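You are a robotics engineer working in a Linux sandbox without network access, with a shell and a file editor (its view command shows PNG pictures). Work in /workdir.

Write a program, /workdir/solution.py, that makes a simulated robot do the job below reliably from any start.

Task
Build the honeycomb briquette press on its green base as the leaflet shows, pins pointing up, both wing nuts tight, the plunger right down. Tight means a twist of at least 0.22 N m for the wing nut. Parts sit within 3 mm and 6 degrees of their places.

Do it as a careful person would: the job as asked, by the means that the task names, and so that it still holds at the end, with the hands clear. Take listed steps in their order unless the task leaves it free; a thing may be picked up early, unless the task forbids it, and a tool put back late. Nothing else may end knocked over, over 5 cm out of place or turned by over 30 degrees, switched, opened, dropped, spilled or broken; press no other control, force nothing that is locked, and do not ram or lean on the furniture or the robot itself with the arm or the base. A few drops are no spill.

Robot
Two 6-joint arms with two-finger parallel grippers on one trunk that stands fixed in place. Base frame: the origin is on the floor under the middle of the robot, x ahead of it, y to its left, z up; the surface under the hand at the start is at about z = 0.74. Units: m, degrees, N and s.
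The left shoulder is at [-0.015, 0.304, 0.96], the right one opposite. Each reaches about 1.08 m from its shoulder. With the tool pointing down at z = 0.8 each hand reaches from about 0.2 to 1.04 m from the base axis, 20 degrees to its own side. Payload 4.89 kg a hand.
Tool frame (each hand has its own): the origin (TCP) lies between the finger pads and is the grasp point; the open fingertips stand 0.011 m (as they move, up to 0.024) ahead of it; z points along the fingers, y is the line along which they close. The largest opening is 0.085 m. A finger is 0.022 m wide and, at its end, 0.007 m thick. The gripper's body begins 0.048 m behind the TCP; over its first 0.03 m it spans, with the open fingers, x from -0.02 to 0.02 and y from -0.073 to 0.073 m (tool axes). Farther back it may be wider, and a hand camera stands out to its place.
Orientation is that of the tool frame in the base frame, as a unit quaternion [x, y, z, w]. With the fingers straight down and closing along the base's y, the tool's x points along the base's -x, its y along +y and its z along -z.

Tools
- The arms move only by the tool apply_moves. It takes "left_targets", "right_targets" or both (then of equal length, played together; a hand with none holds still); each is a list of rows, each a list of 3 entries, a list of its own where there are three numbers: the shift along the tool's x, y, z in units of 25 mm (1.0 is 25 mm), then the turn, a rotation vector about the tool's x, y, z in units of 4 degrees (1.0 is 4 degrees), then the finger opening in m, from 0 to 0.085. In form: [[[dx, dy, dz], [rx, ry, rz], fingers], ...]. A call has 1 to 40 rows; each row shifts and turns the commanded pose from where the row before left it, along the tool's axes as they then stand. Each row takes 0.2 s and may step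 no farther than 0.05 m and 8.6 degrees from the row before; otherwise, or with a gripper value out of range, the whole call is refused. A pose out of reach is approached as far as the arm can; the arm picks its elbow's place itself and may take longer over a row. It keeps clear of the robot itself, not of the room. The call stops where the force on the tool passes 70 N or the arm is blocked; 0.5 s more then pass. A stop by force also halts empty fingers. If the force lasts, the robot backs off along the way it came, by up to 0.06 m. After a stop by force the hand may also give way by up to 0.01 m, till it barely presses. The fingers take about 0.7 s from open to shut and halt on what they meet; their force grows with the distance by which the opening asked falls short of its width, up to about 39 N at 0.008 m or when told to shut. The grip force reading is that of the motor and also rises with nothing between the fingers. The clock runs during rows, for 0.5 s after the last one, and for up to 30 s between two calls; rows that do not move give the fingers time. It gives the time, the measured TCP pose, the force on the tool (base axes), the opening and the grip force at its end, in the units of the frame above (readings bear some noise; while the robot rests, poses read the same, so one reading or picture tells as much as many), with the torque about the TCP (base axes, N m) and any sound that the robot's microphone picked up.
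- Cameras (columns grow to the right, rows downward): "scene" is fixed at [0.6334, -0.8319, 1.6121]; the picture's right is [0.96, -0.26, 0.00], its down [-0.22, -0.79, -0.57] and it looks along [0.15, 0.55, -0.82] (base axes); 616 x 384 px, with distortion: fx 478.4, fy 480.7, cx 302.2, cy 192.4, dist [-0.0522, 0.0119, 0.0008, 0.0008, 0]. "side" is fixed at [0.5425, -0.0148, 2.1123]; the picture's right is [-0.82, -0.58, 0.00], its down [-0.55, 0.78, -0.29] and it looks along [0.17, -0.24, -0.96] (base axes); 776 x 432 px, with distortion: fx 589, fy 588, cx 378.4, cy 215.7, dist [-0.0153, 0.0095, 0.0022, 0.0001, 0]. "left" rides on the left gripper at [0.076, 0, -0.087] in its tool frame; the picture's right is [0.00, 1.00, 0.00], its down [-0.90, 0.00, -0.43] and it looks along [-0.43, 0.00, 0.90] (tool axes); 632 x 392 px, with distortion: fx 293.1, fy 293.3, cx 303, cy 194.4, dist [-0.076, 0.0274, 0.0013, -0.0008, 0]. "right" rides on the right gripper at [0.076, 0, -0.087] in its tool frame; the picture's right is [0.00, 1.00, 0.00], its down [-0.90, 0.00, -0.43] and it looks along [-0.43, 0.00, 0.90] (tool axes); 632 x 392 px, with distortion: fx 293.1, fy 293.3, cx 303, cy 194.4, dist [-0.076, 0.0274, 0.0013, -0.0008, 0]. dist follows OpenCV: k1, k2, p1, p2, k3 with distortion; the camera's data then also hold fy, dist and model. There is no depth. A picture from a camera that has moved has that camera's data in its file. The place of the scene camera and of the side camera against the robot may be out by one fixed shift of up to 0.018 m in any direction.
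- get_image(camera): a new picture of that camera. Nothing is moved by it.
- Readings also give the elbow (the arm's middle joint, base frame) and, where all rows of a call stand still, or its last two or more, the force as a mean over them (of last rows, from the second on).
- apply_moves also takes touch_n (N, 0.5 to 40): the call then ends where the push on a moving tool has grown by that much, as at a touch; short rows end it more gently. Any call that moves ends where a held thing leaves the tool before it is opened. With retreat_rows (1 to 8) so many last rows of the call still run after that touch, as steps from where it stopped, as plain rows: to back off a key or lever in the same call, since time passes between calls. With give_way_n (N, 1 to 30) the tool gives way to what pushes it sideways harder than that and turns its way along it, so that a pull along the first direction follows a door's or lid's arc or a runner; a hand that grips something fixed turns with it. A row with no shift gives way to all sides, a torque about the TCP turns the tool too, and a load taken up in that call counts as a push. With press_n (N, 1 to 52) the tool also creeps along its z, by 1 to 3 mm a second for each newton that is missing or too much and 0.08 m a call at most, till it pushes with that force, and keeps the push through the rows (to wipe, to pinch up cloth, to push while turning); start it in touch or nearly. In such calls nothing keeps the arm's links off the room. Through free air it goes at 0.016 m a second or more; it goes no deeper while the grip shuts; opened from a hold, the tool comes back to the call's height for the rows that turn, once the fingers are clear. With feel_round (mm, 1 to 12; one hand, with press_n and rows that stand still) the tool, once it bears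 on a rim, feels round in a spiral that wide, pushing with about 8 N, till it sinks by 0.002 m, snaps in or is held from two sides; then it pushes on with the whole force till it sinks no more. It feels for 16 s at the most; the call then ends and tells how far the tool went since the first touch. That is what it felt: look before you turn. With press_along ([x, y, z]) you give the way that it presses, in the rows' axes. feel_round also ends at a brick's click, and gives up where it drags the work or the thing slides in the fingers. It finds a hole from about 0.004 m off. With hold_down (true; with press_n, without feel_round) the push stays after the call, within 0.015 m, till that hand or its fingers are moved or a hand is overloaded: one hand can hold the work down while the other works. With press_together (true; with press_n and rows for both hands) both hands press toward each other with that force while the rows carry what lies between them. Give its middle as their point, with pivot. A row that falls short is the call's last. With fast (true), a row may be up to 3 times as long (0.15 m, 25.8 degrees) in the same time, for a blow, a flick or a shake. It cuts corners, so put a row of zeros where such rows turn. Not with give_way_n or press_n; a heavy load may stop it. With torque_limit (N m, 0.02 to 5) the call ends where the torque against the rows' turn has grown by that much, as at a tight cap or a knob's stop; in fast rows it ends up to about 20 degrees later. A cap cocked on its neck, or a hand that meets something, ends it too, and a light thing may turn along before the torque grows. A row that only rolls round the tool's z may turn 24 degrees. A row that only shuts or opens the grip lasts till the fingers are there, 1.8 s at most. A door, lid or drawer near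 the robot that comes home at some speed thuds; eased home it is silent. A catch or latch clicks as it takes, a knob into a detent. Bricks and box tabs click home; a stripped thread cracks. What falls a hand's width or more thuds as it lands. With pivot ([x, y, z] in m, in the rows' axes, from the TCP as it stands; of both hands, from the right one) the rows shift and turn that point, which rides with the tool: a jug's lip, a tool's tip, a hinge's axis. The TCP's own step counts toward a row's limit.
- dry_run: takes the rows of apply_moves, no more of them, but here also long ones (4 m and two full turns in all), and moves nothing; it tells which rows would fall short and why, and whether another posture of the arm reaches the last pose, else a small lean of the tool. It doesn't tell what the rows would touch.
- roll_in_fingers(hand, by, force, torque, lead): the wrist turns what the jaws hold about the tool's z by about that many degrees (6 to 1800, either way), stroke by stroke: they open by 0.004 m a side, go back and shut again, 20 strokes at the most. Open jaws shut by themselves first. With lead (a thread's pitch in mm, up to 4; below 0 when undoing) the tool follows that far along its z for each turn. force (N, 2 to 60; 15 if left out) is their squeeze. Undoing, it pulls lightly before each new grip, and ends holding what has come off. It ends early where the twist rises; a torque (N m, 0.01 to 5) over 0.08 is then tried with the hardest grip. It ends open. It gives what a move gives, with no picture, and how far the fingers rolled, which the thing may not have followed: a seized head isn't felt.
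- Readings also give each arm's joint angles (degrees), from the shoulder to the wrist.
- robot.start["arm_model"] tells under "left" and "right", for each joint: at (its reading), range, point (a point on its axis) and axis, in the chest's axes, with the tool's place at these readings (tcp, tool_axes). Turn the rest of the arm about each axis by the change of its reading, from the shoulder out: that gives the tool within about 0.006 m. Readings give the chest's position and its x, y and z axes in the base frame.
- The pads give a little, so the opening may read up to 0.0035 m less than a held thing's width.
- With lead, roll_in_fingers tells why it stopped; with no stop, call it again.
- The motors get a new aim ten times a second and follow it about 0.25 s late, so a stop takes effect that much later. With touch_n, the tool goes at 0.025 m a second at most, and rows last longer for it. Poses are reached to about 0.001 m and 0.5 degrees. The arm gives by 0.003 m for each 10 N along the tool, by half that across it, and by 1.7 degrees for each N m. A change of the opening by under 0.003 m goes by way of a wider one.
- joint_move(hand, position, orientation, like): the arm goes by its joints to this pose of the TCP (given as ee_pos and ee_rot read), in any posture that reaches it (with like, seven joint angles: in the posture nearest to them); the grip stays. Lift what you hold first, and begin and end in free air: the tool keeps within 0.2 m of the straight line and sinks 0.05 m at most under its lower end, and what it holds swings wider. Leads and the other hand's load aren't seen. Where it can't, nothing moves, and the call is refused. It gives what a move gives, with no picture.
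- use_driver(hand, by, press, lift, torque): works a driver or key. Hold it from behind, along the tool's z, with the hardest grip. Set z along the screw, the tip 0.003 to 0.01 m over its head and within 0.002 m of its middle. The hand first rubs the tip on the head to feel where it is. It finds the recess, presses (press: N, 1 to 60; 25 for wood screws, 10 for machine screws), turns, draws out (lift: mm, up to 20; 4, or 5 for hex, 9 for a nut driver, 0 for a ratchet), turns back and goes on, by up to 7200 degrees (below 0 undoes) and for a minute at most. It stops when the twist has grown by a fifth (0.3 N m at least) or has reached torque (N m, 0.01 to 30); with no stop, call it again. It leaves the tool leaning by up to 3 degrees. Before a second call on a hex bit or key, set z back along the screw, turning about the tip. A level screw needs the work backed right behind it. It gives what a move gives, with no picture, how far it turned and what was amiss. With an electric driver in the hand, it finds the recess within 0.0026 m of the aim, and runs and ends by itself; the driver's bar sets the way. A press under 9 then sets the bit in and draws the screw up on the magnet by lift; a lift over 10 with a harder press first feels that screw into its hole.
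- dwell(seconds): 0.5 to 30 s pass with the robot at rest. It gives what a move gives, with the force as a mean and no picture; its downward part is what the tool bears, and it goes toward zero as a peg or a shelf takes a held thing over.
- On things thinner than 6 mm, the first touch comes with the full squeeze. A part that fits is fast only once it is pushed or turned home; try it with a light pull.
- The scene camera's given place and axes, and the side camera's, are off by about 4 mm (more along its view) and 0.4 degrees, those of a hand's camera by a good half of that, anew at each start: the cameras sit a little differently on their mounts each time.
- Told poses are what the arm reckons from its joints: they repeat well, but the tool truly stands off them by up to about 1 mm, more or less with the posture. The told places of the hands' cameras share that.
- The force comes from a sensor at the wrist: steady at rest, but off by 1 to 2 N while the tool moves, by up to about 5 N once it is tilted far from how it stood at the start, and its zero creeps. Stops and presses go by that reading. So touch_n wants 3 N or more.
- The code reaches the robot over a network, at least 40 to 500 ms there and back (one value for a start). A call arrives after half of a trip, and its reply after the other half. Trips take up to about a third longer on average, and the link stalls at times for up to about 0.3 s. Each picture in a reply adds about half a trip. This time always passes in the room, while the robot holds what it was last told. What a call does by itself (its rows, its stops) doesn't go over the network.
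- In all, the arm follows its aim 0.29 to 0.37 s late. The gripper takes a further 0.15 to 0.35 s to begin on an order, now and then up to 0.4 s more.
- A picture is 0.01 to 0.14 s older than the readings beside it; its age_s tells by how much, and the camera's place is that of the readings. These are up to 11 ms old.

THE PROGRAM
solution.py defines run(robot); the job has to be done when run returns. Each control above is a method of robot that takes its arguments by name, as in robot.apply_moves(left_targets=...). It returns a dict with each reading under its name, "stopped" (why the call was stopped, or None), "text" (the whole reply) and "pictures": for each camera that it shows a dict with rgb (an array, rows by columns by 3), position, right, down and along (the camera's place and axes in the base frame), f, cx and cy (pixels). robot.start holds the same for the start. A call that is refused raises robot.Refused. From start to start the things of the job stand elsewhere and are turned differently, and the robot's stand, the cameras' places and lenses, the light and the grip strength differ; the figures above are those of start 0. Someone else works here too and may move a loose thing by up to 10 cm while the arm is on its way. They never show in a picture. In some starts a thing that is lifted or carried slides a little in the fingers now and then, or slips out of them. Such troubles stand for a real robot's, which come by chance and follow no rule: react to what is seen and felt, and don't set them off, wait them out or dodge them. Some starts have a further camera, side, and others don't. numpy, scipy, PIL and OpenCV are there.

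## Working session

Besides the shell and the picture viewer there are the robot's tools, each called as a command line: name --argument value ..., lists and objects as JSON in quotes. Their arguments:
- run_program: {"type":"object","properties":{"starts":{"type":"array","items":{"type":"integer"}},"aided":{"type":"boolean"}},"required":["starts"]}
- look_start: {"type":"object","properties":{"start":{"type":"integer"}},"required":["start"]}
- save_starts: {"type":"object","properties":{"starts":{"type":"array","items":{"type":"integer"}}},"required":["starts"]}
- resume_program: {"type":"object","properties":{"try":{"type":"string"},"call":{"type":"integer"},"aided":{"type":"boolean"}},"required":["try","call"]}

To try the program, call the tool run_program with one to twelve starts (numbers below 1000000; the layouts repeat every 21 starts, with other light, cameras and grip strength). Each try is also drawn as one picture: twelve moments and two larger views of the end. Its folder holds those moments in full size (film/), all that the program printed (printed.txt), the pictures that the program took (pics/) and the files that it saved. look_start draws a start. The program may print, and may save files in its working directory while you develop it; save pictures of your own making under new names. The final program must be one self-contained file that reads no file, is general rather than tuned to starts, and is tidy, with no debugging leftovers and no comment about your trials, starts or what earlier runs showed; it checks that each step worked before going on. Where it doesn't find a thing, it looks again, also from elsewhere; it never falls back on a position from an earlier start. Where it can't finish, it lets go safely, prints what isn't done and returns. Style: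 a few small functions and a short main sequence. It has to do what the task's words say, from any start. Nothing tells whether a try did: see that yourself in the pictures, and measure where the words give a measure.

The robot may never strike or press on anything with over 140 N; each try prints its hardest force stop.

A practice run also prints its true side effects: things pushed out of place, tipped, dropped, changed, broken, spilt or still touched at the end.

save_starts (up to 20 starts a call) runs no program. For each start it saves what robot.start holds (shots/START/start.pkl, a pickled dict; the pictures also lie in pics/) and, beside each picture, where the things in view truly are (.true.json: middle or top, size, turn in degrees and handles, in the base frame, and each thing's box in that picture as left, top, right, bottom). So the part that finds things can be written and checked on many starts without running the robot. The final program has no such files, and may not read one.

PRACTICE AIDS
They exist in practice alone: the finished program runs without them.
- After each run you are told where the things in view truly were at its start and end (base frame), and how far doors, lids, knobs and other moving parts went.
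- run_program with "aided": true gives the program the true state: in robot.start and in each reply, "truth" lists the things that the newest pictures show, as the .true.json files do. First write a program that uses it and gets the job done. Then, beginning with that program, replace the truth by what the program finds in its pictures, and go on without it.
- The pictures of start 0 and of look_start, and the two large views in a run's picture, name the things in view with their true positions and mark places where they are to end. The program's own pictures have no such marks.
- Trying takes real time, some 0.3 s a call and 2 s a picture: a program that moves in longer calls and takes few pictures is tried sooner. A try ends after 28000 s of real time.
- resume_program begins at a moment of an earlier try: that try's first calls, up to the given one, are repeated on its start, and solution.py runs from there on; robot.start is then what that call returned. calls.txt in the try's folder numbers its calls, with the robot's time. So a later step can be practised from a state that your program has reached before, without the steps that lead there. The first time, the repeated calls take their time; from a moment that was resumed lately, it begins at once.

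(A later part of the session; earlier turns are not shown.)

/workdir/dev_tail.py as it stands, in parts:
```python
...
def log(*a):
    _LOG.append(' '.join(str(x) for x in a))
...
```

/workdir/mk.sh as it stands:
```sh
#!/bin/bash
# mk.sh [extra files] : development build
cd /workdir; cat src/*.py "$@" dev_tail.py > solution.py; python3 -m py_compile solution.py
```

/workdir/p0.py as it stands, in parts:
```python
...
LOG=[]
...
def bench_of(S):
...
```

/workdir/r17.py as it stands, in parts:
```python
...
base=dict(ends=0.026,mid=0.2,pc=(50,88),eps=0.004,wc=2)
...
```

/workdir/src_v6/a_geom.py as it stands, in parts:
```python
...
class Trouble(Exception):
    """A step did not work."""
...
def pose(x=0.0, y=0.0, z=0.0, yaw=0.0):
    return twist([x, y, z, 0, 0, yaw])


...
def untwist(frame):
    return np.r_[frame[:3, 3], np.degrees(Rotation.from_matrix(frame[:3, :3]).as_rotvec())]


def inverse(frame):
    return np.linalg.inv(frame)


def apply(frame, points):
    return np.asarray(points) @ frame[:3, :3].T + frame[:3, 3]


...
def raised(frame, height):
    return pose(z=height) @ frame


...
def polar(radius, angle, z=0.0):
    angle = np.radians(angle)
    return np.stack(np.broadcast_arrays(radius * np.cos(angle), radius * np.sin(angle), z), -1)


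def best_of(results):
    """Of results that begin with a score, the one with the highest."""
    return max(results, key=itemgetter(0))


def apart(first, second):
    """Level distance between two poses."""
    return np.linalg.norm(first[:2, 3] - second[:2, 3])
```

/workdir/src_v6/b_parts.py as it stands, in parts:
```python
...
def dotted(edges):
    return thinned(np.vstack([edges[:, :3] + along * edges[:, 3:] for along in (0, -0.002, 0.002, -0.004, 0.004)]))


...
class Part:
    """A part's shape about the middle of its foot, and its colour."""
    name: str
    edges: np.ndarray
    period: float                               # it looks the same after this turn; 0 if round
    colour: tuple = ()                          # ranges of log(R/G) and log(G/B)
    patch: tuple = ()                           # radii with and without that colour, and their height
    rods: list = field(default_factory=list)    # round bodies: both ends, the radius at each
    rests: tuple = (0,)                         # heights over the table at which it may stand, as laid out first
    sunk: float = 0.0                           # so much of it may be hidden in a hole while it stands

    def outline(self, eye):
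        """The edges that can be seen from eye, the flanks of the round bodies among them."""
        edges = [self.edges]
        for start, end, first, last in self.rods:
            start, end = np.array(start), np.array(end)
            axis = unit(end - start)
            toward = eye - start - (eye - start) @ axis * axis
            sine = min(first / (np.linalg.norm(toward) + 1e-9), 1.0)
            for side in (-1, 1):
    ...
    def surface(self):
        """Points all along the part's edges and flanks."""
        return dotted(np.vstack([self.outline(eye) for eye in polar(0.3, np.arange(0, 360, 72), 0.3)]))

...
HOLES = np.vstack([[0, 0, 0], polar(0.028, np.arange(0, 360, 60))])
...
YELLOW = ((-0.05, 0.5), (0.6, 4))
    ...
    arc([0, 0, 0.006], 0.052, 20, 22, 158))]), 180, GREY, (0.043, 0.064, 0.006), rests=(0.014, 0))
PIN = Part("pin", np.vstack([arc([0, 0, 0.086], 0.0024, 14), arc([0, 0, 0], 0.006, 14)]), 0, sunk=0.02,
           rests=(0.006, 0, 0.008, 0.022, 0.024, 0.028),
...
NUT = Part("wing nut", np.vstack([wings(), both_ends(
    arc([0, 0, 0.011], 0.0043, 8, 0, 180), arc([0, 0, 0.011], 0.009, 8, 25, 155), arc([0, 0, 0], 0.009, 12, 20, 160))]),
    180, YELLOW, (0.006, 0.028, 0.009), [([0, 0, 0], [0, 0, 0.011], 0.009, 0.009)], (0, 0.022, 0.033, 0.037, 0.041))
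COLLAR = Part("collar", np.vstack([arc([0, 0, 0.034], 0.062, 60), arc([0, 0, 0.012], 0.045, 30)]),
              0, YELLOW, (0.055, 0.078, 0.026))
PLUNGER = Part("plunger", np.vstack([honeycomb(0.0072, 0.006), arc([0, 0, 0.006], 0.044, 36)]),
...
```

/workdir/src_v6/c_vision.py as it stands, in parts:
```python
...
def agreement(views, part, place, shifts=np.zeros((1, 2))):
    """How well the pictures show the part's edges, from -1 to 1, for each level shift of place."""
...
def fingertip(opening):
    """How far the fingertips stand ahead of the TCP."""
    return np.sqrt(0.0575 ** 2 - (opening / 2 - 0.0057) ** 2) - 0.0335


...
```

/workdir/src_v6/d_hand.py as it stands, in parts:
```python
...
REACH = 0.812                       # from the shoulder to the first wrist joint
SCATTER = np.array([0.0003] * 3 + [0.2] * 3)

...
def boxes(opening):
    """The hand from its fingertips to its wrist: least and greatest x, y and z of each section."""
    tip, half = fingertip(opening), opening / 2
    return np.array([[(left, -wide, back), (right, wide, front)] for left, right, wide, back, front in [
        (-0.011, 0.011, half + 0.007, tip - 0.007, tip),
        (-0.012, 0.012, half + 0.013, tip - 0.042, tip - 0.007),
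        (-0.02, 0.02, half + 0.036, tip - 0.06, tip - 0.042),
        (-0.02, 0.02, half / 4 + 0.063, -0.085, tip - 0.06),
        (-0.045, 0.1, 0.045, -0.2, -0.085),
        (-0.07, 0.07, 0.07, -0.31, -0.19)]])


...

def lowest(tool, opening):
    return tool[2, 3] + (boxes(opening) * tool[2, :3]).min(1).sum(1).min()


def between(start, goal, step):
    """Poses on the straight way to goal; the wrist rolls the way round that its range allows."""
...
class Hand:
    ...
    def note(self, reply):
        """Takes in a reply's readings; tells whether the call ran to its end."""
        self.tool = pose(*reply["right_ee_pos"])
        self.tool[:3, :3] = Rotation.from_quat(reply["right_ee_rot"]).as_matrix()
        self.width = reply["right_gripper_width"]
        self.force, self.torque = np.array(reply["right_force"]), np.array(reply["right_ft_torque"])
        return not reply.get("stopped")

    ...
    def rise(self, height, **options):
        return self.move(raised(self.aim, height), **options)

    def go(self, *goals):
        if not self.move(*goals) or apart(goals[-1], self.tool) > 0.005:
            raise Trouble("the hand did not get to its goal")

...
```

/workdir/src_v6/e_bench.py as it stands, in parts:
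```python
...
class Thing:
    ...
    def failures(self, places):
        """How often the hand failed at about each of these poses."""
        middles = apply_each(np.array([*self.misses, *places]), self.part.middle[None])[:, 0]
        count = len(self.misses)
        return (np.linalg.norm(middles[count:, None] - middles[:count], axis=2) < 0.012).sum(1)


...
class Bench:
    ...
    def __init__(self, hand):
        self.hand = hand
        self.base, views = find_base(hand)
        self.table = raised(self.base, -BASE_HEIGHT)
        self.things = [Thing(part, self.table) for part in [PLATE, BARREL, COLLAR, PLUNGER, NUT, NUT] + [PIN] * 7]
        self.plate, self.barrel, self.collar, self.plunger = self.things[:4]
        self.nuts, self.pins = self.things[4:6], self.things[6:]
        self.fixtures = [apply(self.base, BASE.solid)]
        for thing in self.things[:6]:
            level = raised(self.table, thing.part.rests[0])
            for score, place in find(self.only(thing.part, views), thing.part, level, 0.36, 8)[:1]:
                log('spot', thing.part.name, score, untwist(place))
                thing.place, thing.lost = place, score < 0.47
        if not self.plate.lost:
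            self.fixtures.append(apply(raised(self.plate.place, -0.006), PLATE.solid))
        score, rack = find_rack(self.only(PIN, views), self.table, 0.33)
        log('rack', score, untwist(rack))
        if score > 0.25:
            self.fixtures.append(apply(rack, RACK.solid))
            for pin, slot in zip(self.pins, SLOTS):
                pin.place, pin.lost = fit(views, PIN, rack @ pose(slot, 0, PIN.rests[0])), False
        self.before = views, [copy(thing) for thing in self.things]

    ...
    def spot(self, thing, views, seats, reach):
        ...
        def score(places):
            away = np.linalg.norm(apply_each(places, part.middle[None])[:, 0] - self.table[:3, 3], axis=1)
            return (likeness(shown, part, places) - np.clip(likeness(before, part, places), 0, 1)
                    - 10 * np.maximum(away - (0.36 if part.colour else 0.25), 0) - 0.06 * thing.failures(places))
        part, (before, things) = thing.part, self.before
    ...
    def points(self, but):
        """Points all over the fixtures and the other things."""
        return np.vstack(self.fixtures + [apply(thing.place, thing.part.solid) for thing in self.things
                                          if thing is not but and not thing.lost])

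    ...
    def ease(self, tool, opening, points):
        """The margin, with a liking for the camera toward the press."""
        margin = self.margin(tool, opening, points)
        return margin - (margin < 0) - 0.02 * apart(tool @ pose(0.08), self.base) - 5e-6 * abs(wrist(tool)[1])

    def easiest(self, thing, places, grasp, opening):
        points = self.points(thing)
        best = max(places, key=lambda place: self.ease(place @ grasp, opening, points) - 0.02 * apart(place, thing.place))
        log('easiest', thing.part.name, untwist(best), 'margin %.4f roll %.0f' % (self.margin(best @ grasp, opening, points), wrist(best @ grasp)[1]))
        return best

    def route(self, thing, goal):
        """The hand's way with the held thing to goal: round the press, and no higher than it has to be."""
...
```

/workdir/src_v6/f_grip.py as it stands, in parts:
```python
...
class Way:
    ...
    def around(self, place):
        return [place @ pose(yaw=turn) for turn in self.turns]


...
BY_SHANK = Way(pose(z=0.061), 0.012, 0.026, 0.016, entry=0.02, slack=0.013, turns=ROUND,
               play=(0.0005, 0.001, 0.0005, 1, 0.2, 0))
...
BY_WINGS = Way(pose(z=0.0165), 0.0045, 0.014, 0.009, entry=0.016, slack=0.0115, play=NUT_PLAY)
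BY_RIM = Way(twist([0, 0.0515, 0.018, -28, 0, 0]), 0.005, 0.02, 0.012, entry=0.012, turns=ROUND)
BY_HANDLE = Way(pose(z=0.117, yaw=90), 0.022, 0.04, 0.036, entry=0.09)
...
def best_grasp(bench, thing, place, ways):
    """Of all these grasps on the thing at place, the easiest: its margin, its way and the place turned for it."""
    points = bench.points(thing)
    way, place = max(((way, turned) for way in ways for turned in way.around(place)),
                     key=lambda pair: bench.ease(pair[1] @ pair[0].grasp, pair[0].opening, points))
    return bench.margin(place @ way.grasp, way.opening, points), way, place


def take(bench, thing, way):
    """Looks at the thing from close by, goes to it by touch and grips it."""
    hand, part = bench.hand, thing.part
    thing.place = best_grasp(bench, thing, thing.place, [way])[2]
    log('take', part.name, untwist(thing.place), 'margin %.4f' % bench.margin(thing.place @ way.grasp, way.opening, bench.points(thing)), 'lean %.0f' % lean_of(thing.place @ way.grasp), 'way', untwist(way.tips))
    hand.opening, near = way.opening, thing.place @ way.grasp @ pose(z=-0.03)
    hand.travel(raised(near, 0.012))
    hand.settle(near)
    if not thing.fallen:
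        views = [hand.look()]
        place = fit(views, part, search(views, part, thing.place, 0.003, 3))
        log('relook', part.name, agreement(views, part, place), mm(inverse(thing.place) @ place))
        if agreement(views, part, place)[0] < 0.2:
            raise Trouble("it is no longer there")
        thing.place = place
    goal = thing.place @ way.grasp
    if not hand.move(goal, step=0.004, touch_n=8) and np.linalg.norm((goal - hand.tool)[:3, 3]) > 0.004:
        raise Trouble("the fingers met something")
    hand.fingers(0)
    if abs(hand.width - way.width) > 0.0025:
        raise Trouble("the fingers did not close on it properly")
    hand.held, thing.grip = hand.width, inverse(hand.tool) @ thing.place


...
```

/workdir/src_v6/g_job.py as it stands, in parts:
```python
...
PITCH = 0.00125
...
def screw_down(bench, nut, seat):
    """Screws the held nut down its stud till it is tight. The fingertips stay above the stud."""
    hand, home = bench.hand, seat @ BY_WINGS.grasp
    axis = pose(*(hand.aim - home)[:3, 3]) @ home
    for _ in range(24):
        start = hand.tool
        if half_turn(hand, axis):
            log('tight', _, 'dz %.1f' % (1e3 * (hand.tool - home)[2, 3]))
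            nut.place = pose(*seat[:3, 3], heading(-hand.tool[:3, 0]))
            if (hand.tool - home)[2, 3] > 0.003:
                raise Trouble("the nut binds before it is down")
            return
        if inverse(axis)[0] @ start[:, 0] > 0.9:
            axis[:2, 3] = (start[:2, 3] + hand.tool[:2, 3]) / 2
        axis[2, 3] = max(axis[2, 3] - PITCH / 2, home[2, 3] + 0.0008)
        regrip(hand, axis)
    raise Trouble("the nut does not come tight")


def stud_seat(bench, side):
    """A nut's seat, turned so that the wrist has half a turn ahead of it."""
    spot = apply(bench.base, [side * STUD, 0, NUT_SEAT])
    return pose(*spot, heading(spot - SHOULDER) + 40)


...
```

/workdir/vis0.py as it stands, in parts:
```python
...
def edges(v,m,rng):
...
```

```bash
cd /workdir; python3 - <<'E'
import re
def sub(f,a,b,n=1):
    s=open(f).read(); assert s.count(a)>=1,(f,a); open(f,'w').write(s.replace(a,b))
sub('src/d_hand.py','''    """The hand from its fingertips to its wrist: least and greatest x, y and z of each section."""''',
'''    """The hand from its fingertips to its wrist: least and greatest x, y and z of each section.
    The gripper's body is drawn out backward, as the hand comes and goes that way."""''')
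sub('src/d_hand.py','half / 4 + 0.063, -0.085,','half / 4 + 0.063, -0.135,')
sub('src/b_parts.py','''        """Points all along the part's edges and flanks."""
        return dotted(np.vstack([self.outline(eye) for eye in polar(0.3, np.arange(0, 360, 72), 0.3)]))''',
'''        """Points all along the part's edges, flanks and foot."""
        foot = self.edges[self.edges[:, 2] == self.edges[:, 2].min()] * [1, 1, 0, 1, 1, 1]
        return dotted(np.vstack([foot] + [self.outline(eye) for eye in polar(0.3, np.arange(0, 360, 72), 0.3)]))''')
sub('src/b_parts.py','''    sunk: float = 0.0                           # so much of it may be hidden in a hole while it stands
''','''    sunk: float = 0.0                           # so much of it may be hidden in a hole while it stands
    stray: float = 0.36                         # it is looked for up to this far from the base
''')
sub('src/b_parts.py','0, sunk=0.02,','0, sunk=0.02, stray=0.25,')
sub('src/b_parts.py','[([0, 0, 0], [0, 0, 0.011], 0.009, 0.009)], (0, 0.022, 0.033, 0.037, 0.041))','[([0, 0, 0], [0, 0, 0.011], 0.009, 0.009)],\n    rests=(0, 0.022, 0.033, 0.037, 0.041), stray=0.28)')
sub('src/b_parts.py','0, YELLOW, (0.055, 0.078, 0.026))','0, YELLOW, (0.055, 0.078, 0.026), stray=0.31)')
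sub('src/e_bench.py','(0.36 if part.colour else 0.25)','part.stray')
sub('src/e_bench.py','thing.part, level, 0.36, 8)','thing.part, level, thing.part.stray, 8)')
sub('src/g_job.py','axis[2, 3] - PITCH / 2,','axis[2, 3] - 0.7 * PITCH,')
E
cat > q3.py <<'E'
exec(open('p0.py').read())
rng=np.random.default_rng(0)
def finish(b):
    b.barrel.place=raised(b.base,0.006)
    for p,h in zip(b.pins,HOLES): p.place=b.base@pose(*h[:2],-0.014)
    for n,s in zip(b.nuts,(1,-1)): n.place=stud_seat(b,s)@pose(yaw=30)
for S in range(20):
    b=bench_of(S); finish(b)
    m,way,place=best_grasp(b,b.collar,b.collar.place,[BY_RIM])
    out=[]; p0=b.collar.place
    pts=b.points(b.collar); tree=cKDTree(pts[:,:2])
    while len(out)<12:
        p=pose(*polar(rng.uniform(0.03,0.1),rng.uniform(0,360)))@p0
        q=inverse(b.base)@p
        if tree.query(p[:2,3])[0]<0.066 or q[1,3]<-0.16 or q[0,3]>0.23: continue
        out.append(best_grasp(b,b.collar,p,[BY_RIM])[0])
    seat=b.easiest(b.collar,BY_RIM.around(raised(b.base,0.066)),BY_RIM.grasp,BY_RIM.release)
    print(S,(inverse(b.base)@p0)[:2,3],'%.4f'%m,np.sort(np.array(out)*1e3).round(0),'seat',LOG[-1][-1])
E
OMP_NUM_THREADS=1 python3 q3.py
```

```text
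0 [ 0.168 -0.127] 0.0084 [ 7.  8.  8.  9. 11. 11. 11. 11. 12. 13. 13. 14.] seat margin 0.0086 roll 10
1 [ 0.209 -0.106] 0.0099 [ 2.  6.  6.  7.  8.  9.  9. 10. 11. 12. 12. 12.] seat margin 0.0086 roll 7
2 [ 0.176 -0.11 ] 0.0076 [ 3.  4.  5.  5.  6.  7. 11. 11. 11. 13. 13. 14.] seat margin 0.0086 roll 10
3 [ 0.177 -0.115] 0.0074 [ 1.  4.  4.  6.  6.  7.  8.  9. 12. 12. 14. 14.] seat margin 0.0086 roll 10
4 [ 0.165 -0.119] 0.0040 [ 7.  8.  8. 11. 11. 12. 13. 13. 14. 14. 15. 15.] seat margin 0.0086 roll 10
5 [ 0.194 -0.119] 0.0120 [ 4.  4.  6.  8.  9.  9. 10. 10. 11. 11. 11. 12.] seat margin 0.0086 roll 7
6 [ 0.101 -0.101] 0.0076 [ 3.  4.  6.  7.  7. 12. 13. 13. 14. 14. 14. 15.] seat margin 0.0086 roll 7
7 [ 0.184 -0.099] 0.0085 [ 4.  4.  5.  8.  9.  9.  9.  9. 12. 13. 14. 15.] seat margin 0.0086 roll 10
8 [ 0.149 -0.146] 0.0079 [ 1.  2.  2.  8.  9. 10. 11. 13. 13. 14. 15. 15.] seat margin 0.0086 roll 13
9 [ 0.19  -0.117] 0.0096 [ 2.  3.  4.  4.  7.  8.  9.  9.  9. 12. 12. 15.] seat margin 0.0086 roll 10
10 [ 0.197 -0.128] 0.0133 [ 4.  5.  5.  5.  5.  7.  9.  9.  9. 10. 12. 12.] seat margin 0.0086 roll 10
11 [ 0.164 -0.103] 0.0039 [ 5.  6.  6.  7.  9. 10. 11. 11. 11. 12. 12. 14.] seat margin 0.0086 roll 13
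12 [ 0.175 -0.135] 0.0080 [ 4.  4.  6.  6.  7.  7.  8.  9. 11. 11. 12. 13.] seat margin 0.0086 roll 10
13 [ 0.19  -0.086] 0.0085 [ 5.  7.  8.  9.  9. 10. 11. 12. 12. 13. 13. 14.] seat margin 0.0086 roll 10
14 [ 0.202 -0.122] 0.0116 [ 4.  6.  9.  9.  9. 10. 10. 10. 11. 11. 12. 13.] seat margin 0.0086 roll 10
15 [ 0.177 -0.1  ] 0.0035 [ 3.  5.  7.  7.  8.  9.  9.  9.  9. 11. 12. 13.] seat margin 0.0086 roll 10
16 [ 0.183 -0.1  ] 0.0080 [ 4.  5.  6.  8.  9. 10. 10. 11. 11. 11. 13. 13.] seat margin 0.0086 roll 7
17 [ 0.161 -0.113] 0.0102 [ 4.  6.  6.  8.  9.  9. 10. 10. 10. 11. 13. 15.] seat margin 0.0086 roll 10
18 [ 0.186 -0.129] 0.0090 [ 4.  4.  5.  6.  6.  6.  7.  7.  7.  8. 12. 14.] seat margin 0.0086 roll 10
19 [ 0.187 -0.146] 0.0136 [ 4.  4.  5.  7.  8.  8.  9.  9.  9.  9. 10. 12.] seat margin 0.0086 roll 10
```

```bash
cd /workdir; for d in runs/0{1,2}*; do [ -f $d/log.txt ] && grep -E 'TROUBLE' $d/log.txt | grep -v purpose | sed 's/TROUBLE //' | uniq -c | tr -s ' ' | tr '\n' ';' | cut -c1-230 | sed "s|^|$d: |" ; done | grep -v '^$'
```

```text
runs/014_start0:  1 wing nut the hand did not get to its goal;
runs/014_start1:  1 pin it did not come up; 4 pin the hand did not get to its goal;
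runs/014_start17:  1 pin the hand did not get to its goal; 1 collar it is no longer there;
runs/014_start5:  1 pin it did not come up; 3 pin the hand did not get to its goal;
runs/015_start13:  1 lifting plate it slipped out of the fingers;
runs/015_start3:  1 lifting plate it slipped out of the fingers;
runs/015_start8:  1 pin it slipped out of the fingers;
runs/015_start9:  1 pin it slipped out of the fingers;
runs/016_start1:  2 pin it slipped out of the fingers;
runs/016_start13:  9 pin the fingers met something;
runs/016_start5:  1 pin it slipped out of the fingers; 1 barrel it slipped out of the fingers; 1 plunger it slipped out of the fingers;
runs/017_start13:  9 pin the fingers met something;
runs/017_start2:  2 pin it is no longer there; 1 pin the hand did not get to its goal; 3 pin the fingers did not close on it properly; 1 pin the fingers met something; 1 pin the fingers did not close on it properly; 1 pin the fingers met something
runs/017_start3:  3 pin it slipped out of the fingers;
runs/018_start13:  1 pin it slipped out of the fingers;
runs/018_start2:  2 pin the fingers did not find its end; 1 pin it is no longer there; 2 pin it slipped out of the fingers;
runs/018_start3:  1 pin the fingers did not find its end; 2 pin the fingers did not close on it properly; 1 pin the fingers did not find its end;
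runs/018_start4:  1 pin it slipped out of the fingers; 3 pin the fingers met something; 1 pin it is no longer there; 1 pin the fingers did not close on it properly; 1 pin it is no longer there; 1 pin the fingers did not close on it properly; 1 pin
runs/019_start9:  1 pin it slipped out of the fingers;
runs/020_start22:  1 wing nut the nut binds before it is down; 1 wing nut it slipped out of the fingers; 4 wing nut it is no longer there; 1 wing nut the fingers met something;
runs/020_start23:  2 collar the fingers met something; 3 collar the fingers did not close on it properly;
runs/020_start24:  1 wing nut the nut binds before it is down; 1 wing nut it slipped out of the fingers; 1 wing nut it is no longer there; 2 collar the fingers met something; 3 collar the fingers did not close on it properly;
runs/020_start26:  1 plunger it is no longer there;
```

```bash
cd /workdir; for d in runs/020*; do grep -E '^review' $d/log.txt | sed "s|^|$d: |" ; done; cat runs/020_start26/calls.txt | head -5; grep -i -E 'moved|someone' runs/020_start26/*.txt | head -5
```

```text
runs/020_start20: review [0.86 0.82 0.85 0.71 0.44 0.42 0.66 0.59 0.55 0.5  0.45 0.41 0.43]
runs/020_start20: review [0.61 0.82 0.85 0.72 0.44 0.42 0.53 0.49 0.46 0.46 0.42 0.48 0.54]
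runs/020_start21: review [0.85 0.81 0.88 0.79 0.43 0.42 0.47 0.68 0.67 0.66 0.63 0.6  0.48]
runs/020_start21: review [0.6  0.81 0.89 0.79 0.43 0.42 0.48 0.44 0.48 0.41 0.4  0.53 0.51]
runs/020_start22: review [0.83 0.85 0.84 0.76 0.45 0.32 0.68 0.6  0.56 0.54 0.48 0.45 0.41]
runs/020_start22: review [0.58 0.84 0.84 0.76 0.44 0.31 0.55 0.47 0.55 0.49 0.45 0.46 0.45]
runs/020_start23: review [0.85 0.84 0.88 0.75 0.39 0.42 0.59 0.63 0.6  0.57 0.53 0.48 0.43]
runs/020_start23: review [0.58 0.84 0.88 0.75 0.39 0.42 0.49 0.43 0.45 0.54 0.45 0.49 0.52]
runs/020_start24: review [0.87 0.8  0.87 0.74 0.39 0.43 0.69 0.66 0.64 0.62 0.54 0.5  0.44]
runs/020_start24: review [0.6  0.8  0.87 0.73 0.39 0.43 0.48 0.55 0.46 0.45 0.46 0.44 0.52]
runs/020_start25: review [0.86 0.78 0.85 0.74 0.41 0.37 0.68 0.63 0.59 0.55 0.51 0.47 0.36]
runs/020_start25: review [0.59 0.78 0.86 0.73 0.39 0.37 0.51 0.44 0.42 0.47 0.36 0.41 0.5 ]
runs/020_start26: review [0.83 0.82 0.87 0.77 0.47 0.4  0.61 0.54 0.56 0.5  0.46 0.41 0.31]
runs/020_start26: review [0.61 0.82 0.87 0.77 0.48 0.41 0.51 0.42 0.46 0.42 0.49 0.56 0.44]
runs/020_start27: review [0.86 0.78 0.88 0.72 0.41 0.43 0.59 0.53 0.51 0.52 0.47 0.43 0.37]
runs/020_start27: review [0.59 0.78 0.88 0.71 0.41 0.42 0.49 0.43 0.43 0.47 0.43 0.43 0.5 ]
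1 4.2 s apply_moves
2 4.3 s get_image
3 8.1 s apply_moves
4 8.1 s get_image
5 10.3 s apply_moves
```

```bash
cd /workdir; cat > ed.py <<'E'
def sub(f,a,b):
    f='/workdir/src/'+f; s=open(f).read(); assert s.count(a)==1,(f,a,s.count(a)); open(f,'w').write(s.replace(a,b))
E
python3 - <<'E'
from ed import sub
sub('d_hand.py','''def lowest(tool, opening):''','''def hidden(tool, points):
    """Whether any of the points keeps the approaching hand's camera from seeing where the fingertips go."""
    sight = np.linspace(CAMERA - [0, 0, APPROACH], [0, 0, fingertip(0)], 40)
    return cKDTree(apply(tool, sight)).query(points, distance_upper_bound=0.004)[0].min() < 1


def lowest(tool, opening):''')
sub('d_hand.py','''SCATTER =''','''CAMERA = np.array([0.076, 0, -0.087])
APPROACH = 0.03                     # the hand looks at a thing from this far before its grasp
SCATTER =''')
sub('f_grip.py','''    points = bench.points(thing)
    way, place = max(((way, turned) for way in ways for turned in way.around(place)),
                     key=lambda pair: bench.ease(pair[1] @ pair[0].grasp, pair[0].opening, points))
    return''','''    def ease(way, turned):
        tool = turned @ way.grasp
        score = bench.ease(tool, way.opening, points)
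        return score - 0.006 * (score > -1 and hidden(tool, points))
    points = bench.points(thing)
    _, way, place = best_of((ease(way, turned), way, turned) for way in ways for turned in way.around(place))
    return''')
sub('f_grip.py','pose(z=-0.03)\n','pose(z=-APPROACH)\n')
sub('f_grip.py','''        if agreement(views, part, place)[0] < 0.2:
            raise Trouble("it is no longer there")
        thing.place = place
''','''        if agreement(views, part, place)[0] > 0.2:
            thing.place = place
        elif not thing.failures([thing.place])[0]:
            raise Trouble("it is no longer there")
''')
sub('f_grip.py','''    """Looks at the thing from close by, goes to it by touch and grips it."""''','''    """Looks at the thing from close by, goes to it by touch and grips it. If it cannot be made out from there,
    the hand goes on only when a new survey has shown it in the same place."""''')
E
cat > q4.py <<'E'
exec(open('p0.py').read())
def finish(b):
    b.barrel.place=raised(b.base,0.006)
    for p,h in zip(b.pins,HOLES): p.place=b.base@pose(*h[:2],-0.014)
for S in range(20):
    b=bench_of(S); t=time.time()
    o=[]
    for p in b.pins:
        m,way,place=best_grasp(b,p,p.place,[BY_SHANK]); o.append('%.0f%s'%(m*1e3,'H'*int(hidden(place@way.grasp,b.points(p)))))
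    finish(b)
    for n in b.nuts+[b.collar,b.plunger]:
        m,way,place=best_grasp(b,n,n.place,[BY_WINGS if n.part is NUT else BY_RIM if n is b.collar else BY_HANDLE]); o.append(n.part.name[:3]+'%.0f%s'%(m*1e3,'H'*int(hidden(place@way.grasp,b.points(n)))))
    print(S,*o,'%.1fs'%(time.time()-t))
E
OMP_NUM_THREADS=1 python3 q4.py
```

```text
0 15 15 14 14 14 14 14 win15 win7 col8 plu15 1.3s
1 13 13 14 14 14 14 14 win5 win-1 col9 plu15 1.3s
2 14 14 14 14 14 14 14 win-18 win14 col8 plu15 1.3s
3 14 14 14 14 14 13 13 win15 win-19 col7 plu15 1.2s
4 14 14 14 14 14 14 14 win15 win15 col4 plu15 1.3s
5 14 14 14 13 13 14 14 win-2 win-1H col12 plu15 1.3s
6 15 13 13 14 14 14 14 win4 win15 col6 plu15 1.3s
7 15 14 14 14 14 14 14 win-20 win6 col8 plu15 1.3s
8 14 14 14 14 14 14 15 win7 win15 col8 plu15 1.2s
9 14 14 13 13 14 14 14 win12 win-10H col5 plu15 1.3s
10 15 14 14 14 14 14 14 win-10 win15 col13 plu15 1.3s
11 14 14 14 14 14 14 14 win-1H win15 col4 plu15 1.3s
12 14 14 14 14 14 13 14 win13 win1 col9 plu15 1.3s
13 14 14 14 14 14 13 12 win3 win13 col8 plu15 1.3s
14 14 14 14 14 14 14 14 win1H win11 col12 plu15 1.2s
15 15 14 14 14 14 14 14 win2 win15 col3 plu15 1.2s
16 14 14 13 13 14 14 14 win-20 win5 col8 plu15 1.2s
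17 14 14 14 14 14 14 13 win-15 win1 col10 plu15 1.2s
18 15 13 13 13 13 14 14 win-10 win-8 col9 plu15 1.2s
19 14 14 14 14 14 14 14 win-14 win3 col14 plu15 1.3s
```

```bash
cd /workdir; for d in 015_start13 015_start3 015_start8 015_start9 016_start1 016_start5 017_start3 018_start13 018_start2 018_start4 019_start9; do echo "== $d"; grep -B2 -A0 'slipped' runs/$d/log.txt | grep -v '^--' | sed -E 's/ +/ /g; s/F \[.*q6 [-0-9.]+//; s/; the commanded.*//' | cut -c1-170; done
```

```text
== 015_start13
route lifting plate foot 0.847 13
 #27 apply 18 t89.6 [0.9023, -0.2384, 0.8642]  stopped in row 8 (right hand): the held thing left the tool
TROUBLE lifting plate it slipped out of the fingers
== 015_start3
route lifting plate foot 0.810 13
 #27 apply 16 t91.7 [0.912, -0.2719, 0.8279]  stopped in row 8 (right hand): the held thing left the tool
TROUBLE lifting plate it slipped out of the fingers
== 015_start8
route pin foot 0.784 16
 #126 apply 18 t346.2 [0.6085, -0.3329, 0.8668]  stopped in row 4 (right hand): the held thing left the tool
TROUBLE pin it slipped out of the fingers
== 015_start9
route pin foot 0.784 20
 #107 apply 22 t280.6 [0.7849, -0.3193, 0.8688]  stopped in row 14 (right hand): the held thing left the tool
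TROUBLE pin it slipped out of the fingers
== 016_start1
route pin foot 0.783 16
 #127 apply 18 t281.9 [0.8106, -0.317, 0.8713]  stopped in row 13 (right hand): the held thing left the tool
TROUBLE pin it slipped out of the fingers
route pin foot 0.783 17
 #188 apply 19 t419.2 [0.7652, -0.3022, 0.869]  stopped in row 11 (right hand): the held thing left the tool
TROUBLE pin it slipped out of the fingers
== 016_start5
route pin foot 0.786 16
 #148 apply 18 t309.2 [0.8256, -0.3263, 0.8707]  stopped in row 16 (right hand): the held thing left the tool
TROUBLE pin it slipped out of the fingers
route barrel foot 0.855 13
 #242 apply 18 t508.2 [0.7196, -0.377, 0.9265]  stopped in row 9 (right hand): the held thing left the tool
TROUBLE barrel it slipped out of the fingers
route plunger foot 0.854 11
 #286 apply 16 t599.9 [0.7576, -0.5085, 0.9886]  heard: thud stopped in row 10 (right hand): the held thing left the tool
TROUBLE plunger it slipped out of the fingers
== 017_start3
route pin foot 0.803 5
 #113 apply 8 t286.6 [0.9411, -0.4463, 0.8207]  heard: thud stopped in row 8 (right hand): the held thing left the tool
TROUBLE pin it slipped out of the fingers
easiest pin [ 0.99 -0.464 0.7456 -11.885 -89.4287 -11.885 ] margin 0.0150 roll -5
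 #179 apply 5 t434.4 [0.9373, -0.4421, 0.7798]  
TROUBLE pin it slipped out of the fingers
route pin foot 0.805 9
 #226 apply 12 t545.6 [0.9346, -0.4215, 0.8307]  stopped in row 10 (right hand): the held thing left the tool
TROUBLE pin it slipped out of the fingers
== 018_start13
route pin foot 0.783 10
 #329 apply 17 t820.7 [0.8952, -0.3977, 0.8091]  stopped in row 12 (right hand): the held thing left the tool
TROUBLE pin it slipped out of the fingers
== 018_start2
route pin foot 0.802 11
 #406 apply 17 t901.2 [0.9227, -0.3116, 0.8289]  stopped in row 7 (right hand): the held thing left the tool
TROUBLE pin it slipped out of the fingers
route pin foot 0.802 13
 #432 apply 21 t975.5 [0.8719, -0.5386, 0.7927]  heard: thud
TROUBLE pin it slipped out of the fingers
== 018_start4
route pin foot 0.843 11
 #353 apply 21 t939.6 [0.8735, -0.4974, 0.8776]  stopped in row 5 (right hand): the held thing left the tool
TROUBLE pin it slipped out of the fingers
== 019_start9
easiest pin [ 0.6889 -0.4197 0.7459 -35.3367 -84.8761 -35.3367] margin 0.0060 roll -42
 #26 apply 5 t86.4 [0.6824, -0.3806, 0.8465]  stopped in row 5 (right hand): the held thing left the tool
TROUBLE pin it slipped out of the fingers
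```

```bash
cd /workdir; cat > x7.py <<'E'


# ---- experiment: let go mid-carry
_set_down, _N, _R = set_down, {}, []
def set_down(bench, thing, way, seats):
    hand = bench.hand
    if not _R: _R.append(np.random.default_rng(SEED + int(abs(hand.robot.start['left_ee_pos'][1]) * 1e6 + bench.base[0, 3] * 1e7)))
    key = thing.part.name
    if seats[0] is thing.place or apart(seats[0], bench.base) > 0.09: return _set_down(bench, thing, way, seats)
    _N[key] = _N.get(key, -1) + 1
    if _N[key] not in DROPS.get(key, ()): return _set_down(bench, thing, way, seats)
    share = _R[0].uniform(0.15, 1.0)
    seat = bench.easiest(thing, seats, inverse(thing.grip), way.release)
    hand.rise(0.015, step=0.005)
    path = [hand.aim]
    for g in bench.route(thing, raised(seat, way.entry + 0.016) @ inverse(thing.grip)): path += between(path[-1], g, 0.03)
    k = int(share * (len(path) - 1))
    path = path + path[-1:] * 4
    steps = [untwist(inverse(a) @ b) for a, b in zip(path, path[1:])]
    rows = [[list(s[:3] / 0.025), list(s[3:] / 4), 0 if i < k - 1 else way.width + 0.012] for i, s in enumerate(steps)][:k + 4]
    hand.note(hand.robot.apply_moves(right_targets=rows[:40])); hand.aim = hand.tool; hand.held = 0
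    log('DROPPED', key, '%.2f' % share, untwist(hand.tool @ thing.grip))
    raise Trouble('dropped on purpose')
E
cat > x7a.py <<'E'
SEED = 0
DROPS = {'lifting plate': (0,), 'barrel': (0,), 'wing nut': (0,), 'collar': (0,), 'plunger': (0,)}
E
./mk.sh x7.py x7a.py
```

```text
(no output)
```

run_program --starts '[22,23,24,25,26,27]'

```text
start 22: the program ran to its end; ended at 201 s after 63 calls; force stops 0; side effects: none; picture: runs/021_start22/film.png
truly, at the start (base frame, m): lifting plate middle [0.929, -0.121, 0.757], turned -45.0 degrees; core pin middle [0.8, -0.166, 0.789], turned -141.0 degrees; core pin middle [0.776, -0.186, 0.789], turned -141.0 degrees; core pin middle [0.751, -0.206, 0.789], turned -141.0 degrees; core pin middle [0.726, -0.226, 0.789], turned -141.0 degrees; core pin middle [0.701, -0.246, 0.789], turned -141.0 degrees; core pin middle [0.676, -0.266, 0.789], turned -141.0 degrees; core pin middle [0.651, -0.286, 0.789], turned -141.0 degrees; red press barrel middle [0.625, -0.407, 0.775], turned -42.0 degrees; yellow filling collar middle [1.072, -0.266, 0.757], turned 135.0 degrees; black plunger middle [0.801, -0.549, 0.811], turned 152.0 degrees; wing nut middle [0.891, -0.409, 0.752], turned -60.0 degrees; wing nut middle [0.949, -0.333, 0.752], turned -143.0 degrees; red geared roller middle [0.445, -0.488, 0.769], turned -45.0 degrees; white geared roller middle [0.507, -0.535, 0.769], turned 135.0 degrees; yellow guard plate middle [0.58, -0.573, 0.781], turned -135.0 degrees
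truly, at the end (base frame, m): lifting plate middle [0.884, -0.218, 0.763], turned -96.0 degrees; core pin middle [0.8, -0.166, 0.789], turned -141.0 degrees; core pin middle [0.776, -0.186, 0.789], turned -141.0 degrees; core pin middle [0.751, -0.206, 0.789], turned -141.0 degrees; core pin middle [0.726, -0.226, 0.789], turned -141.0 degrees; core pin middle [0.701, -0.246, 0.789], turned -141.0 degrees; core pin middle [0.676, -0.266, 0.789], turned -141.0 degrees; core pin middle [0.651, -0.286, 0.789], turned -141.0 degrees; red press barrel middle [0.625, -0.407, 0.775], turned -42.0 degrees; yellow filling collar middle [1.072, -0.266, 0.757], turned 135.0 degrees; black plunger middle [0.801, -0.549, 0.811], turned 152.0 degrees; wing nut middle [0.891, -0.409, 0.752], turned -60.0 degrees; wing nut middle [0.948, -0.382, 0.752], turned -164.0 degrees; pin block middle [0.726, -0.226, 0.752], turned -141.0 degrees; plate rest middle [0.929, -0.118, 0.747], turned -137.0 degrees; press leaflet middle [1.032, -0.585, 0.873], turned -133.0 degrees
lifting plate: dropped on purpose
Stopped: the lifting plate has fallen over. Not fitted: lifting plate, pins, barrel, wing nuts, collar, plunger.

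start 23: the program ran to its end; ended at 1352 s after 488 calls; force stops 0; side effects: none; picture: runs/021_start23/film.png
truly, at the start (base frame, m): lifting plate middle [0.872, -0.166, 0.757], turned -48.0 degrees; core pin middle [0.724, -0.183, 0.789], turned -102.0 degrees; core pin middle [0.717, -0.214, 0.789], turned -102.0 degrees; core pin middle [0.711, -0.246, 0.789], turned -102.0 degrees; core pin middle [0.704, -0.277, 0.789], turned -102.0 degrees; core pin middle [0.697, -0.308, 0.789], turned -102.0 degrees; core pin middle [0.69, -0.34, 0.789], turned -102.0 degrees; core pin middle [0.683, -0.371, 0.789], turned -102.0 degrees; red press barrel middle [0.607, -0.458, 0.775], turned -50.0 degrees; yellow filling collar middle [1.015, -0.328, 0.757], turned 43.0 degrees; black plunger middle [0.712, -0.594, 0.811], turned 133.0 degrees; wing nut middle [0.89, -0.43, 0.752], turned -132.0 degrees; wing nut middle [0.937, -0.442, 0.752], turned -107.0 degrees; yellow guard plate middle [0.545, -0.608, 0.781], turned -135.0 degrees; yellow guard plate middle [0.58, -0.643, 0.781], turned -135.0 degrees; white geared roller middle [0.472, -0.57, 0.769], turned 135.0 degrees
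truly, at the end (base frame, m): lifting plate middle [0.813, -0.374, 0.765], turned 45.0 degrees; core pin middle [0.786, -0.368, 0.791], turned 133.0 degrees; core pin middle [0.806, -0.348, 0.791], turned 166.0 degrees; core pin middle [0.814, -0.374, 0.791], turned 165.0 degrees; core pin middle [0.794, -0.394, 0.791], turned 165.0 degrees; core pin middle [0.834, -0.355, 0.791], turned 105.0 degrees; core pin middle [0.841, -0.382, 0.791], turned 165.0 degrees; core pin middle [0.821, -0.401, 0.791], turned -30.0 degrees; red press barrel middle [0.813, -0.375, 0.803], turned -134.0 degrees; yellow filling collar middle [1.015, -0.328, 0.757], turned 43.0 degrees; black plunger middle [0.712, -0.594, 0.811], turned 133.0 degrees; wing nut middle [1.0, -0.452, 0.748], turned -21.0 degrees; wing nut middle [0.937, -0.442, 0.752], turned -107.0 degrees; press leaflet middle [1.035, -0.615, 0.873], turned -137.0 degrees; plate rest middle [0.873, -0.166, 0.747], turned -137.0 degrees; pin block middle [0.704, -0.277, 0.752], turned -102.0 degrees
lifting plate: dropped on purpose
lifting plate: it slipped out of the fingers
barrel: dropped on purpose
wing nut: dropped on purpose
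Stopped: the hand did not get to its goal. Not fitted: wing nuts, collar, plunger.

start 24: the program ran to its end; ended at 1246 s after 468 calls; force stops 0; side effects: none; picture: runs/021_start24/film.png
truly, at the start (base frame, m): lifting plate middle [0.889, -0.197, 0.757], turned -44.0 degrees; core pin middle [0.742, -0.182, 0.789], turned -129.0 degrees; core pin middle [0.722, -0.207, 0.789], turned -129.0 degrees; core pin middle [0.702, -0.232, 0.789], turned -129.0 degrees; core pin middle [0.681, -0.257, 0.789], turned -129.0 degrees; core pin middle [0.661, -0.282, 0.789], turned -129.0 degrees; core pin middle [0.641, -0.307, 0.789], turned -129.0 degrees; core pin middle [0.621, -0.331, 0.789], turned -129.0 degrees; red press barrel middle [0.628, -0.49, 0.775], turned -57.0 degrees; yellow filling collar middle [1.019, -0.331, 0.757], turned -134.0 degrees; black plunger middle [0.793, -0.61, 0.811], turned 23.0 degrees; wing nut middle [0.899, -0.498, 0.752], turned -18.0 degrees; wing nut middle [0.883, -0.427, 0.752], turned -127.0 degrees; yellow guard plate middle [0.545, -0.608, 0.781], turned -135.0 degrees; white geared roller middle [0.472, -0.57, 0.769], turned 135.0 degrees; yellow guard plate middle [0.58, -0.643, 0.781], turned -135.0 degrees
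truly, at the end (base frame, m): lifting plate middle [0.813, -0.374, 0.765], turned -135.0 degrees; core pin middle [0.786, -0.367, 0.791], turned 118.0 degrees; core pin middle [0.813, -0.374, 0.791], turned 165.0 degrees; core pin middle [0.833, -0.354, 0.791], turned 104.0 degrees; core pin middle [0.841, -0.382, 0.791], turned 165.0 degrees; core pin middle [0.821, -0.402, 0.791], turned 105.0 degrees; core pin middle [0.794, -0.394, 0.791], turned -17.0 degrees; core pin middle [0.806, -0.348, 0.791], turned 30.0 degrees; red press barrel middle [0.813, -0.374, 0.803], turned -135.0 degrees; yellow filling collar middle [0.994, -0.419, 0.757], turned 0.0 degrees; black plunger middle [0.793, -0.61, 0.811], turned 23.0 degrees; wing nut middle [0.751, -0.437, 0.785], turned 11.0 degrees; wing nut middle [0.876, -0.312, 0.785], turned -163.0 degrees; plate rest middle [0.889, -0.197, 0.747], turned -134.0 degrees; pin block middle [0.682, -0.257, 0.752], turned -129.0 degrees; press leaflet middle [1.046, -0.607, 0.873], turned -135.0 degrees
lifting plate: dropped on purpose
barrel: dropped on purpose
wing nut: dropped on purpose
collar: dropped on purpose
Stopped: the collar has fallen over. Not fitted: collar, plunger.

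start 25: the program ran to its end; ended at 1618 s after 574 calls; force stops 0; side effects: none; picture: runs/021_start25/film.png
truly, at the start (base frame, m): lifting plate middle [0.887, -0.198, 0.757], turned -40.0 degrees; core pin middle [0.767, -0.219, 0.789], turned -138.0 degrees; core pin middle [0.743, -0.24, 0.789], turned -138.0 degrees; core pin middle [0.72, -0.262, 0.789], turned -138.0 degrees; core pin middle [0.696, -0.283, 0.789], turned -138.0 degrees; core pin middle [0.672, -0.304, 0.789], turned -138.0 degrees; core pin middle [0.648, -0.326, 0.789], turned -138.0 degrees; core pin middle [0.624, -0.347, 0.789], turned -138.0 degrees; red press barrel middle [0.602, -0.477, 0.775], turned -48.0 degrees; yellow filling collar middle [1.014, -0.342, 0.757], turned 46.0 degrees; black plunger middle [0.785, -0.557, 0.811], turned -138.0 degrees; wing nut middle [0.932, -0.445, 0.752], turned -22.0 degrees; wing nut middle [0.863, -0.487, 0.752], turned -68.0 degrees; yellow guard plate middle [0.545, -0.608, 0.781], turned -135.0 degrees; white geared roller middle [0.472, -0.57, 0.769], turned 135.0 degrees; yellow guard plate middle [0.58, -0.643, 0.781], turned -135.0 degrees
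truly, at the end (base frame, m): lifting plate middle [0.813, -0.375, 0.765], turned 45.0 degrees; core pin middle [0.793, -0.394, 0.791], turned 44.0 degrees; core pin middle [0.833, -0.354, 0.791], turned 105.0 degrees; core pin middle [0.84, -0.382, 0.791], turned 166.0 degrees; core pin middle [0.82, -0.402, 0.791], turned -75.0 degrees; core pin middle [0.813, -0.374, 0.791], turned -16.0 degrees; core pin middle [0.806, -0.347, 0.791], turned -12.0 degrees; core pin middle [0.786, -0.367, 0.791], turned 15.0 degrees; red press barrel middle [0.814, -0.375, 0.803], turned 45.0 degrees; yellow filling collar middle [0.827, -0.347, 0.834], turned -57.0 degrees; black plunger middle [0.818, -0.161, 0.766], turned 112.0 degrees; wing nut middle [0.876, -0.312, 0.785], turned 15.0 degrees; wing nut middle [0.751, -0.437, 0.785], turned 11.0 degrees; pin block middle [0.693, -0.281, 0.752], turned -136.0 degrees; plate rest middle [0.933, -0.163, 0.747], turned -161.0 degrees
lifting plate: dropped on purpose
barrel: dropped on purpose
barrel: it does not go in
wing nut: dropped on purpose
collar: dropped on purpose
plunger: dropped on purpose
Stopped: the plunger has fallen over. Not fitted: plunger.

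start 26: the program ran to its end; ended at 1623 s after 662 calls; force stops 0; side effects: hm plunger on the floor; picture: runs/021_start26/film.png
truly, at the start (base frame, m): lifting plate middle [0.935, -0.146, 0.757], turned -46.0 degrees; core pin middle [0.768, -0.128, 0.789], turned -134.0 degrees; core pin middle [0.746, -0.151, 0.789], turned -134.0 degrees; core pin middle [0.724, -0.174, 0.789], turned -134.0 degrees; core pin middle [0.701, -0.197, 0.789], turned -134.0 degrees; core pin middle [0.679, -0.219, 0.789], turned -134.0 degrees; core pin middle [0.656, -0.242, 0.789], turned -134.0 degrees; core pin middle [0.634, -0.265, 0.789], turned -134.0 degrees; red press barrel middle [0.659, -0.425, 0.775], turned -48.0 degrees; yellow filling collar middle [1.07, -0.286, 0.757], turned -135.0 degrees; black plunger middle [0.831, -0.53, 0.811], turned -55.0 degrees; wing nut middle [0.931, -0.501, 0.752], turned 41.0 degrees; wing nut middle [0.922, -0.363, 0.752], turned 11.0 degrees; red geared roller middle [0.445, -0.488, 0.769], turned -45.0 degrees; white geared roller middle [0.507, -0.535, 0.769], turned 135.0 degrees; roller cradle middle [0.476, -0.511, 0.746], turned -135.0 degrees
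truly, at the end (base frame, m): lifting plate middle [0.849, -0.339, 0.765], turned -135.0 degrees; core pin middle [0.842, -0.312, 0.791], turned 103.0 degrees; core pin middle [0.829, -0.359, 0.791], turned 164.0 degrees; core pin middle [0.856, -0.366, 0.791], turned 105.0 degrees; core pin middle [0.876, -0.346, 0.791], turned 165.0 degrees; core pin middle [0.869, -0.32, 0.791], turned 104.0 degrees; core pin middle [0.848, -0.339, 0.791], turned -15.0 degrees; core pin middle [0.821, -0.332, 0.791], turned 15.0 degrees; red press barrel middle [0.849, -0.339, 0.803], turned -135.0 degrees; yellow filling collar middle [0.848, -0.338, 0.845], turned 108.0 degrees; black plunger middle [0.243, -0.277, 0.026], turned -137.0 degrees; wing nut middle [0.786, -0.401, 0.785], turned -166.0 degrees; wing nut middle [0.911, -0.277, 0.785], turned 19.0 degrees; pin block middle [0.699, -0.194, 0.752], turned -135.0 degrees; press leaflet middle [1.025, -0.611, 0.873], turned -134.0 degrees; plate rest middle [0.935, -0.146, 0.747], turned -136.0 degrees
lifting plate: dropped on purpose
barrel: dropped on purpose
plunger: it is no longer there
wing nut: dropped on purpose
wing nut: the hand did not get to its goal
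collar: dropped on purpose
plunger: dropped on purpose
Stopped: the plunger has fallen over. Not fitted: plunger.

start 27: the program ran to its end; ended at 1442 s after 549 calls; force stops 0; side effects: none; picture: runs/021_start27/film.png
truly, at the start (base frame, m): lifting plate middle [0.85, -0.158, 0.757], turned -43.0 degrees; core pin middle [0.724, -0.184, 0.789], turned -137.0 degrees; core pin middle [0.7, -0.206, 0.789], turned -137.0 degrees; core pin middle [0.677, -0.227, 0.789], turned -137.0 degrees; core pin middle [0.654, -0.249, 0.789], turned -137.0 degrees; core pin middle [0.63, -0.271, 0.789], turned -137.0 degrees; core pin middle [0.607, -0.293, 0.789], turned -137.0 degrees; core pin middle [0.584, -0.315, 0.789], turned -137.0 degrees; red press barrel middle [0.596, -0.472, 0.775], turned -42.0 degrees; yellow filling collar middle [0.992, -0.339, 0.757], turned 130.0 degrees; black plunger middle [0.782, -0.618, 0.811], turned -100.0 degrees; wing nut middle [0.918, -0.436, 0.752], turned -168.0 degrees; wing nut middle [0.843, -0.494, 0.752], turned 28.0 degrees; white geared roller middle [0.472, -0.57, 0.769], turned 135.0 degrees; yellow guard plate middle [0.545, -0.608, 0.781], turned -135.0 degrees; red geared roller middle [0.409, -0.523, 0.769], turned -45.0 degrees
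truly, at the end (base frame, m): lifting plate middle [0.813, -0.375, 0.765], turned 45.0 degrees; core pin middle [0.793, -0.394, 0.791], turned 44.0 degrees; core pin middle [0.821, -0.402, 0.791], turned 105.0 degrees; core pin middle [0.84, -0.382, 0.791], turned 171.0 degrees; core pin middle [0.833, -0.355, 0.791], turned 118.0 degrees; core pin middle [0.813, -0.375, 0.791], turned -14.0 degrees; core pin middle [0.806, -0.348, 0.791], turned -15.0 degrees; core pin middle [0.786, -0.367, 0.791], turned 15.0 degrees; red press barrel middle [0.814, -0.375, 0.803], turned -135.0 degrees; yellow filling collar middle [0.615, -0.346, 0.771], turned 66.0 degrees; wing nut middle [0.876, -0.312, 0.785], turned 15.0 degrees; wing nut middle [0.751, -0.437, 0.785], turned -173.0 degrees; plate rest middle [0.85, -0.158, 0.747], turned -133.0 degrees; pin block middle [0.653, -0.249, 0.752], turned -137.0 degrees; press leaflet middle [1.046, -0.607, 0.873], turned -135.0 degrees
lifting plate: dropped on purpose
barrel: dropped on purpose
wing nut: dropped on purpose
wing nut: the hand did not get to its goal
collar: dropped on purpose
collar: the fingers did not close on it properly
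Stopped: the collar has fallen over. Not fitted: collar, plunger.
```

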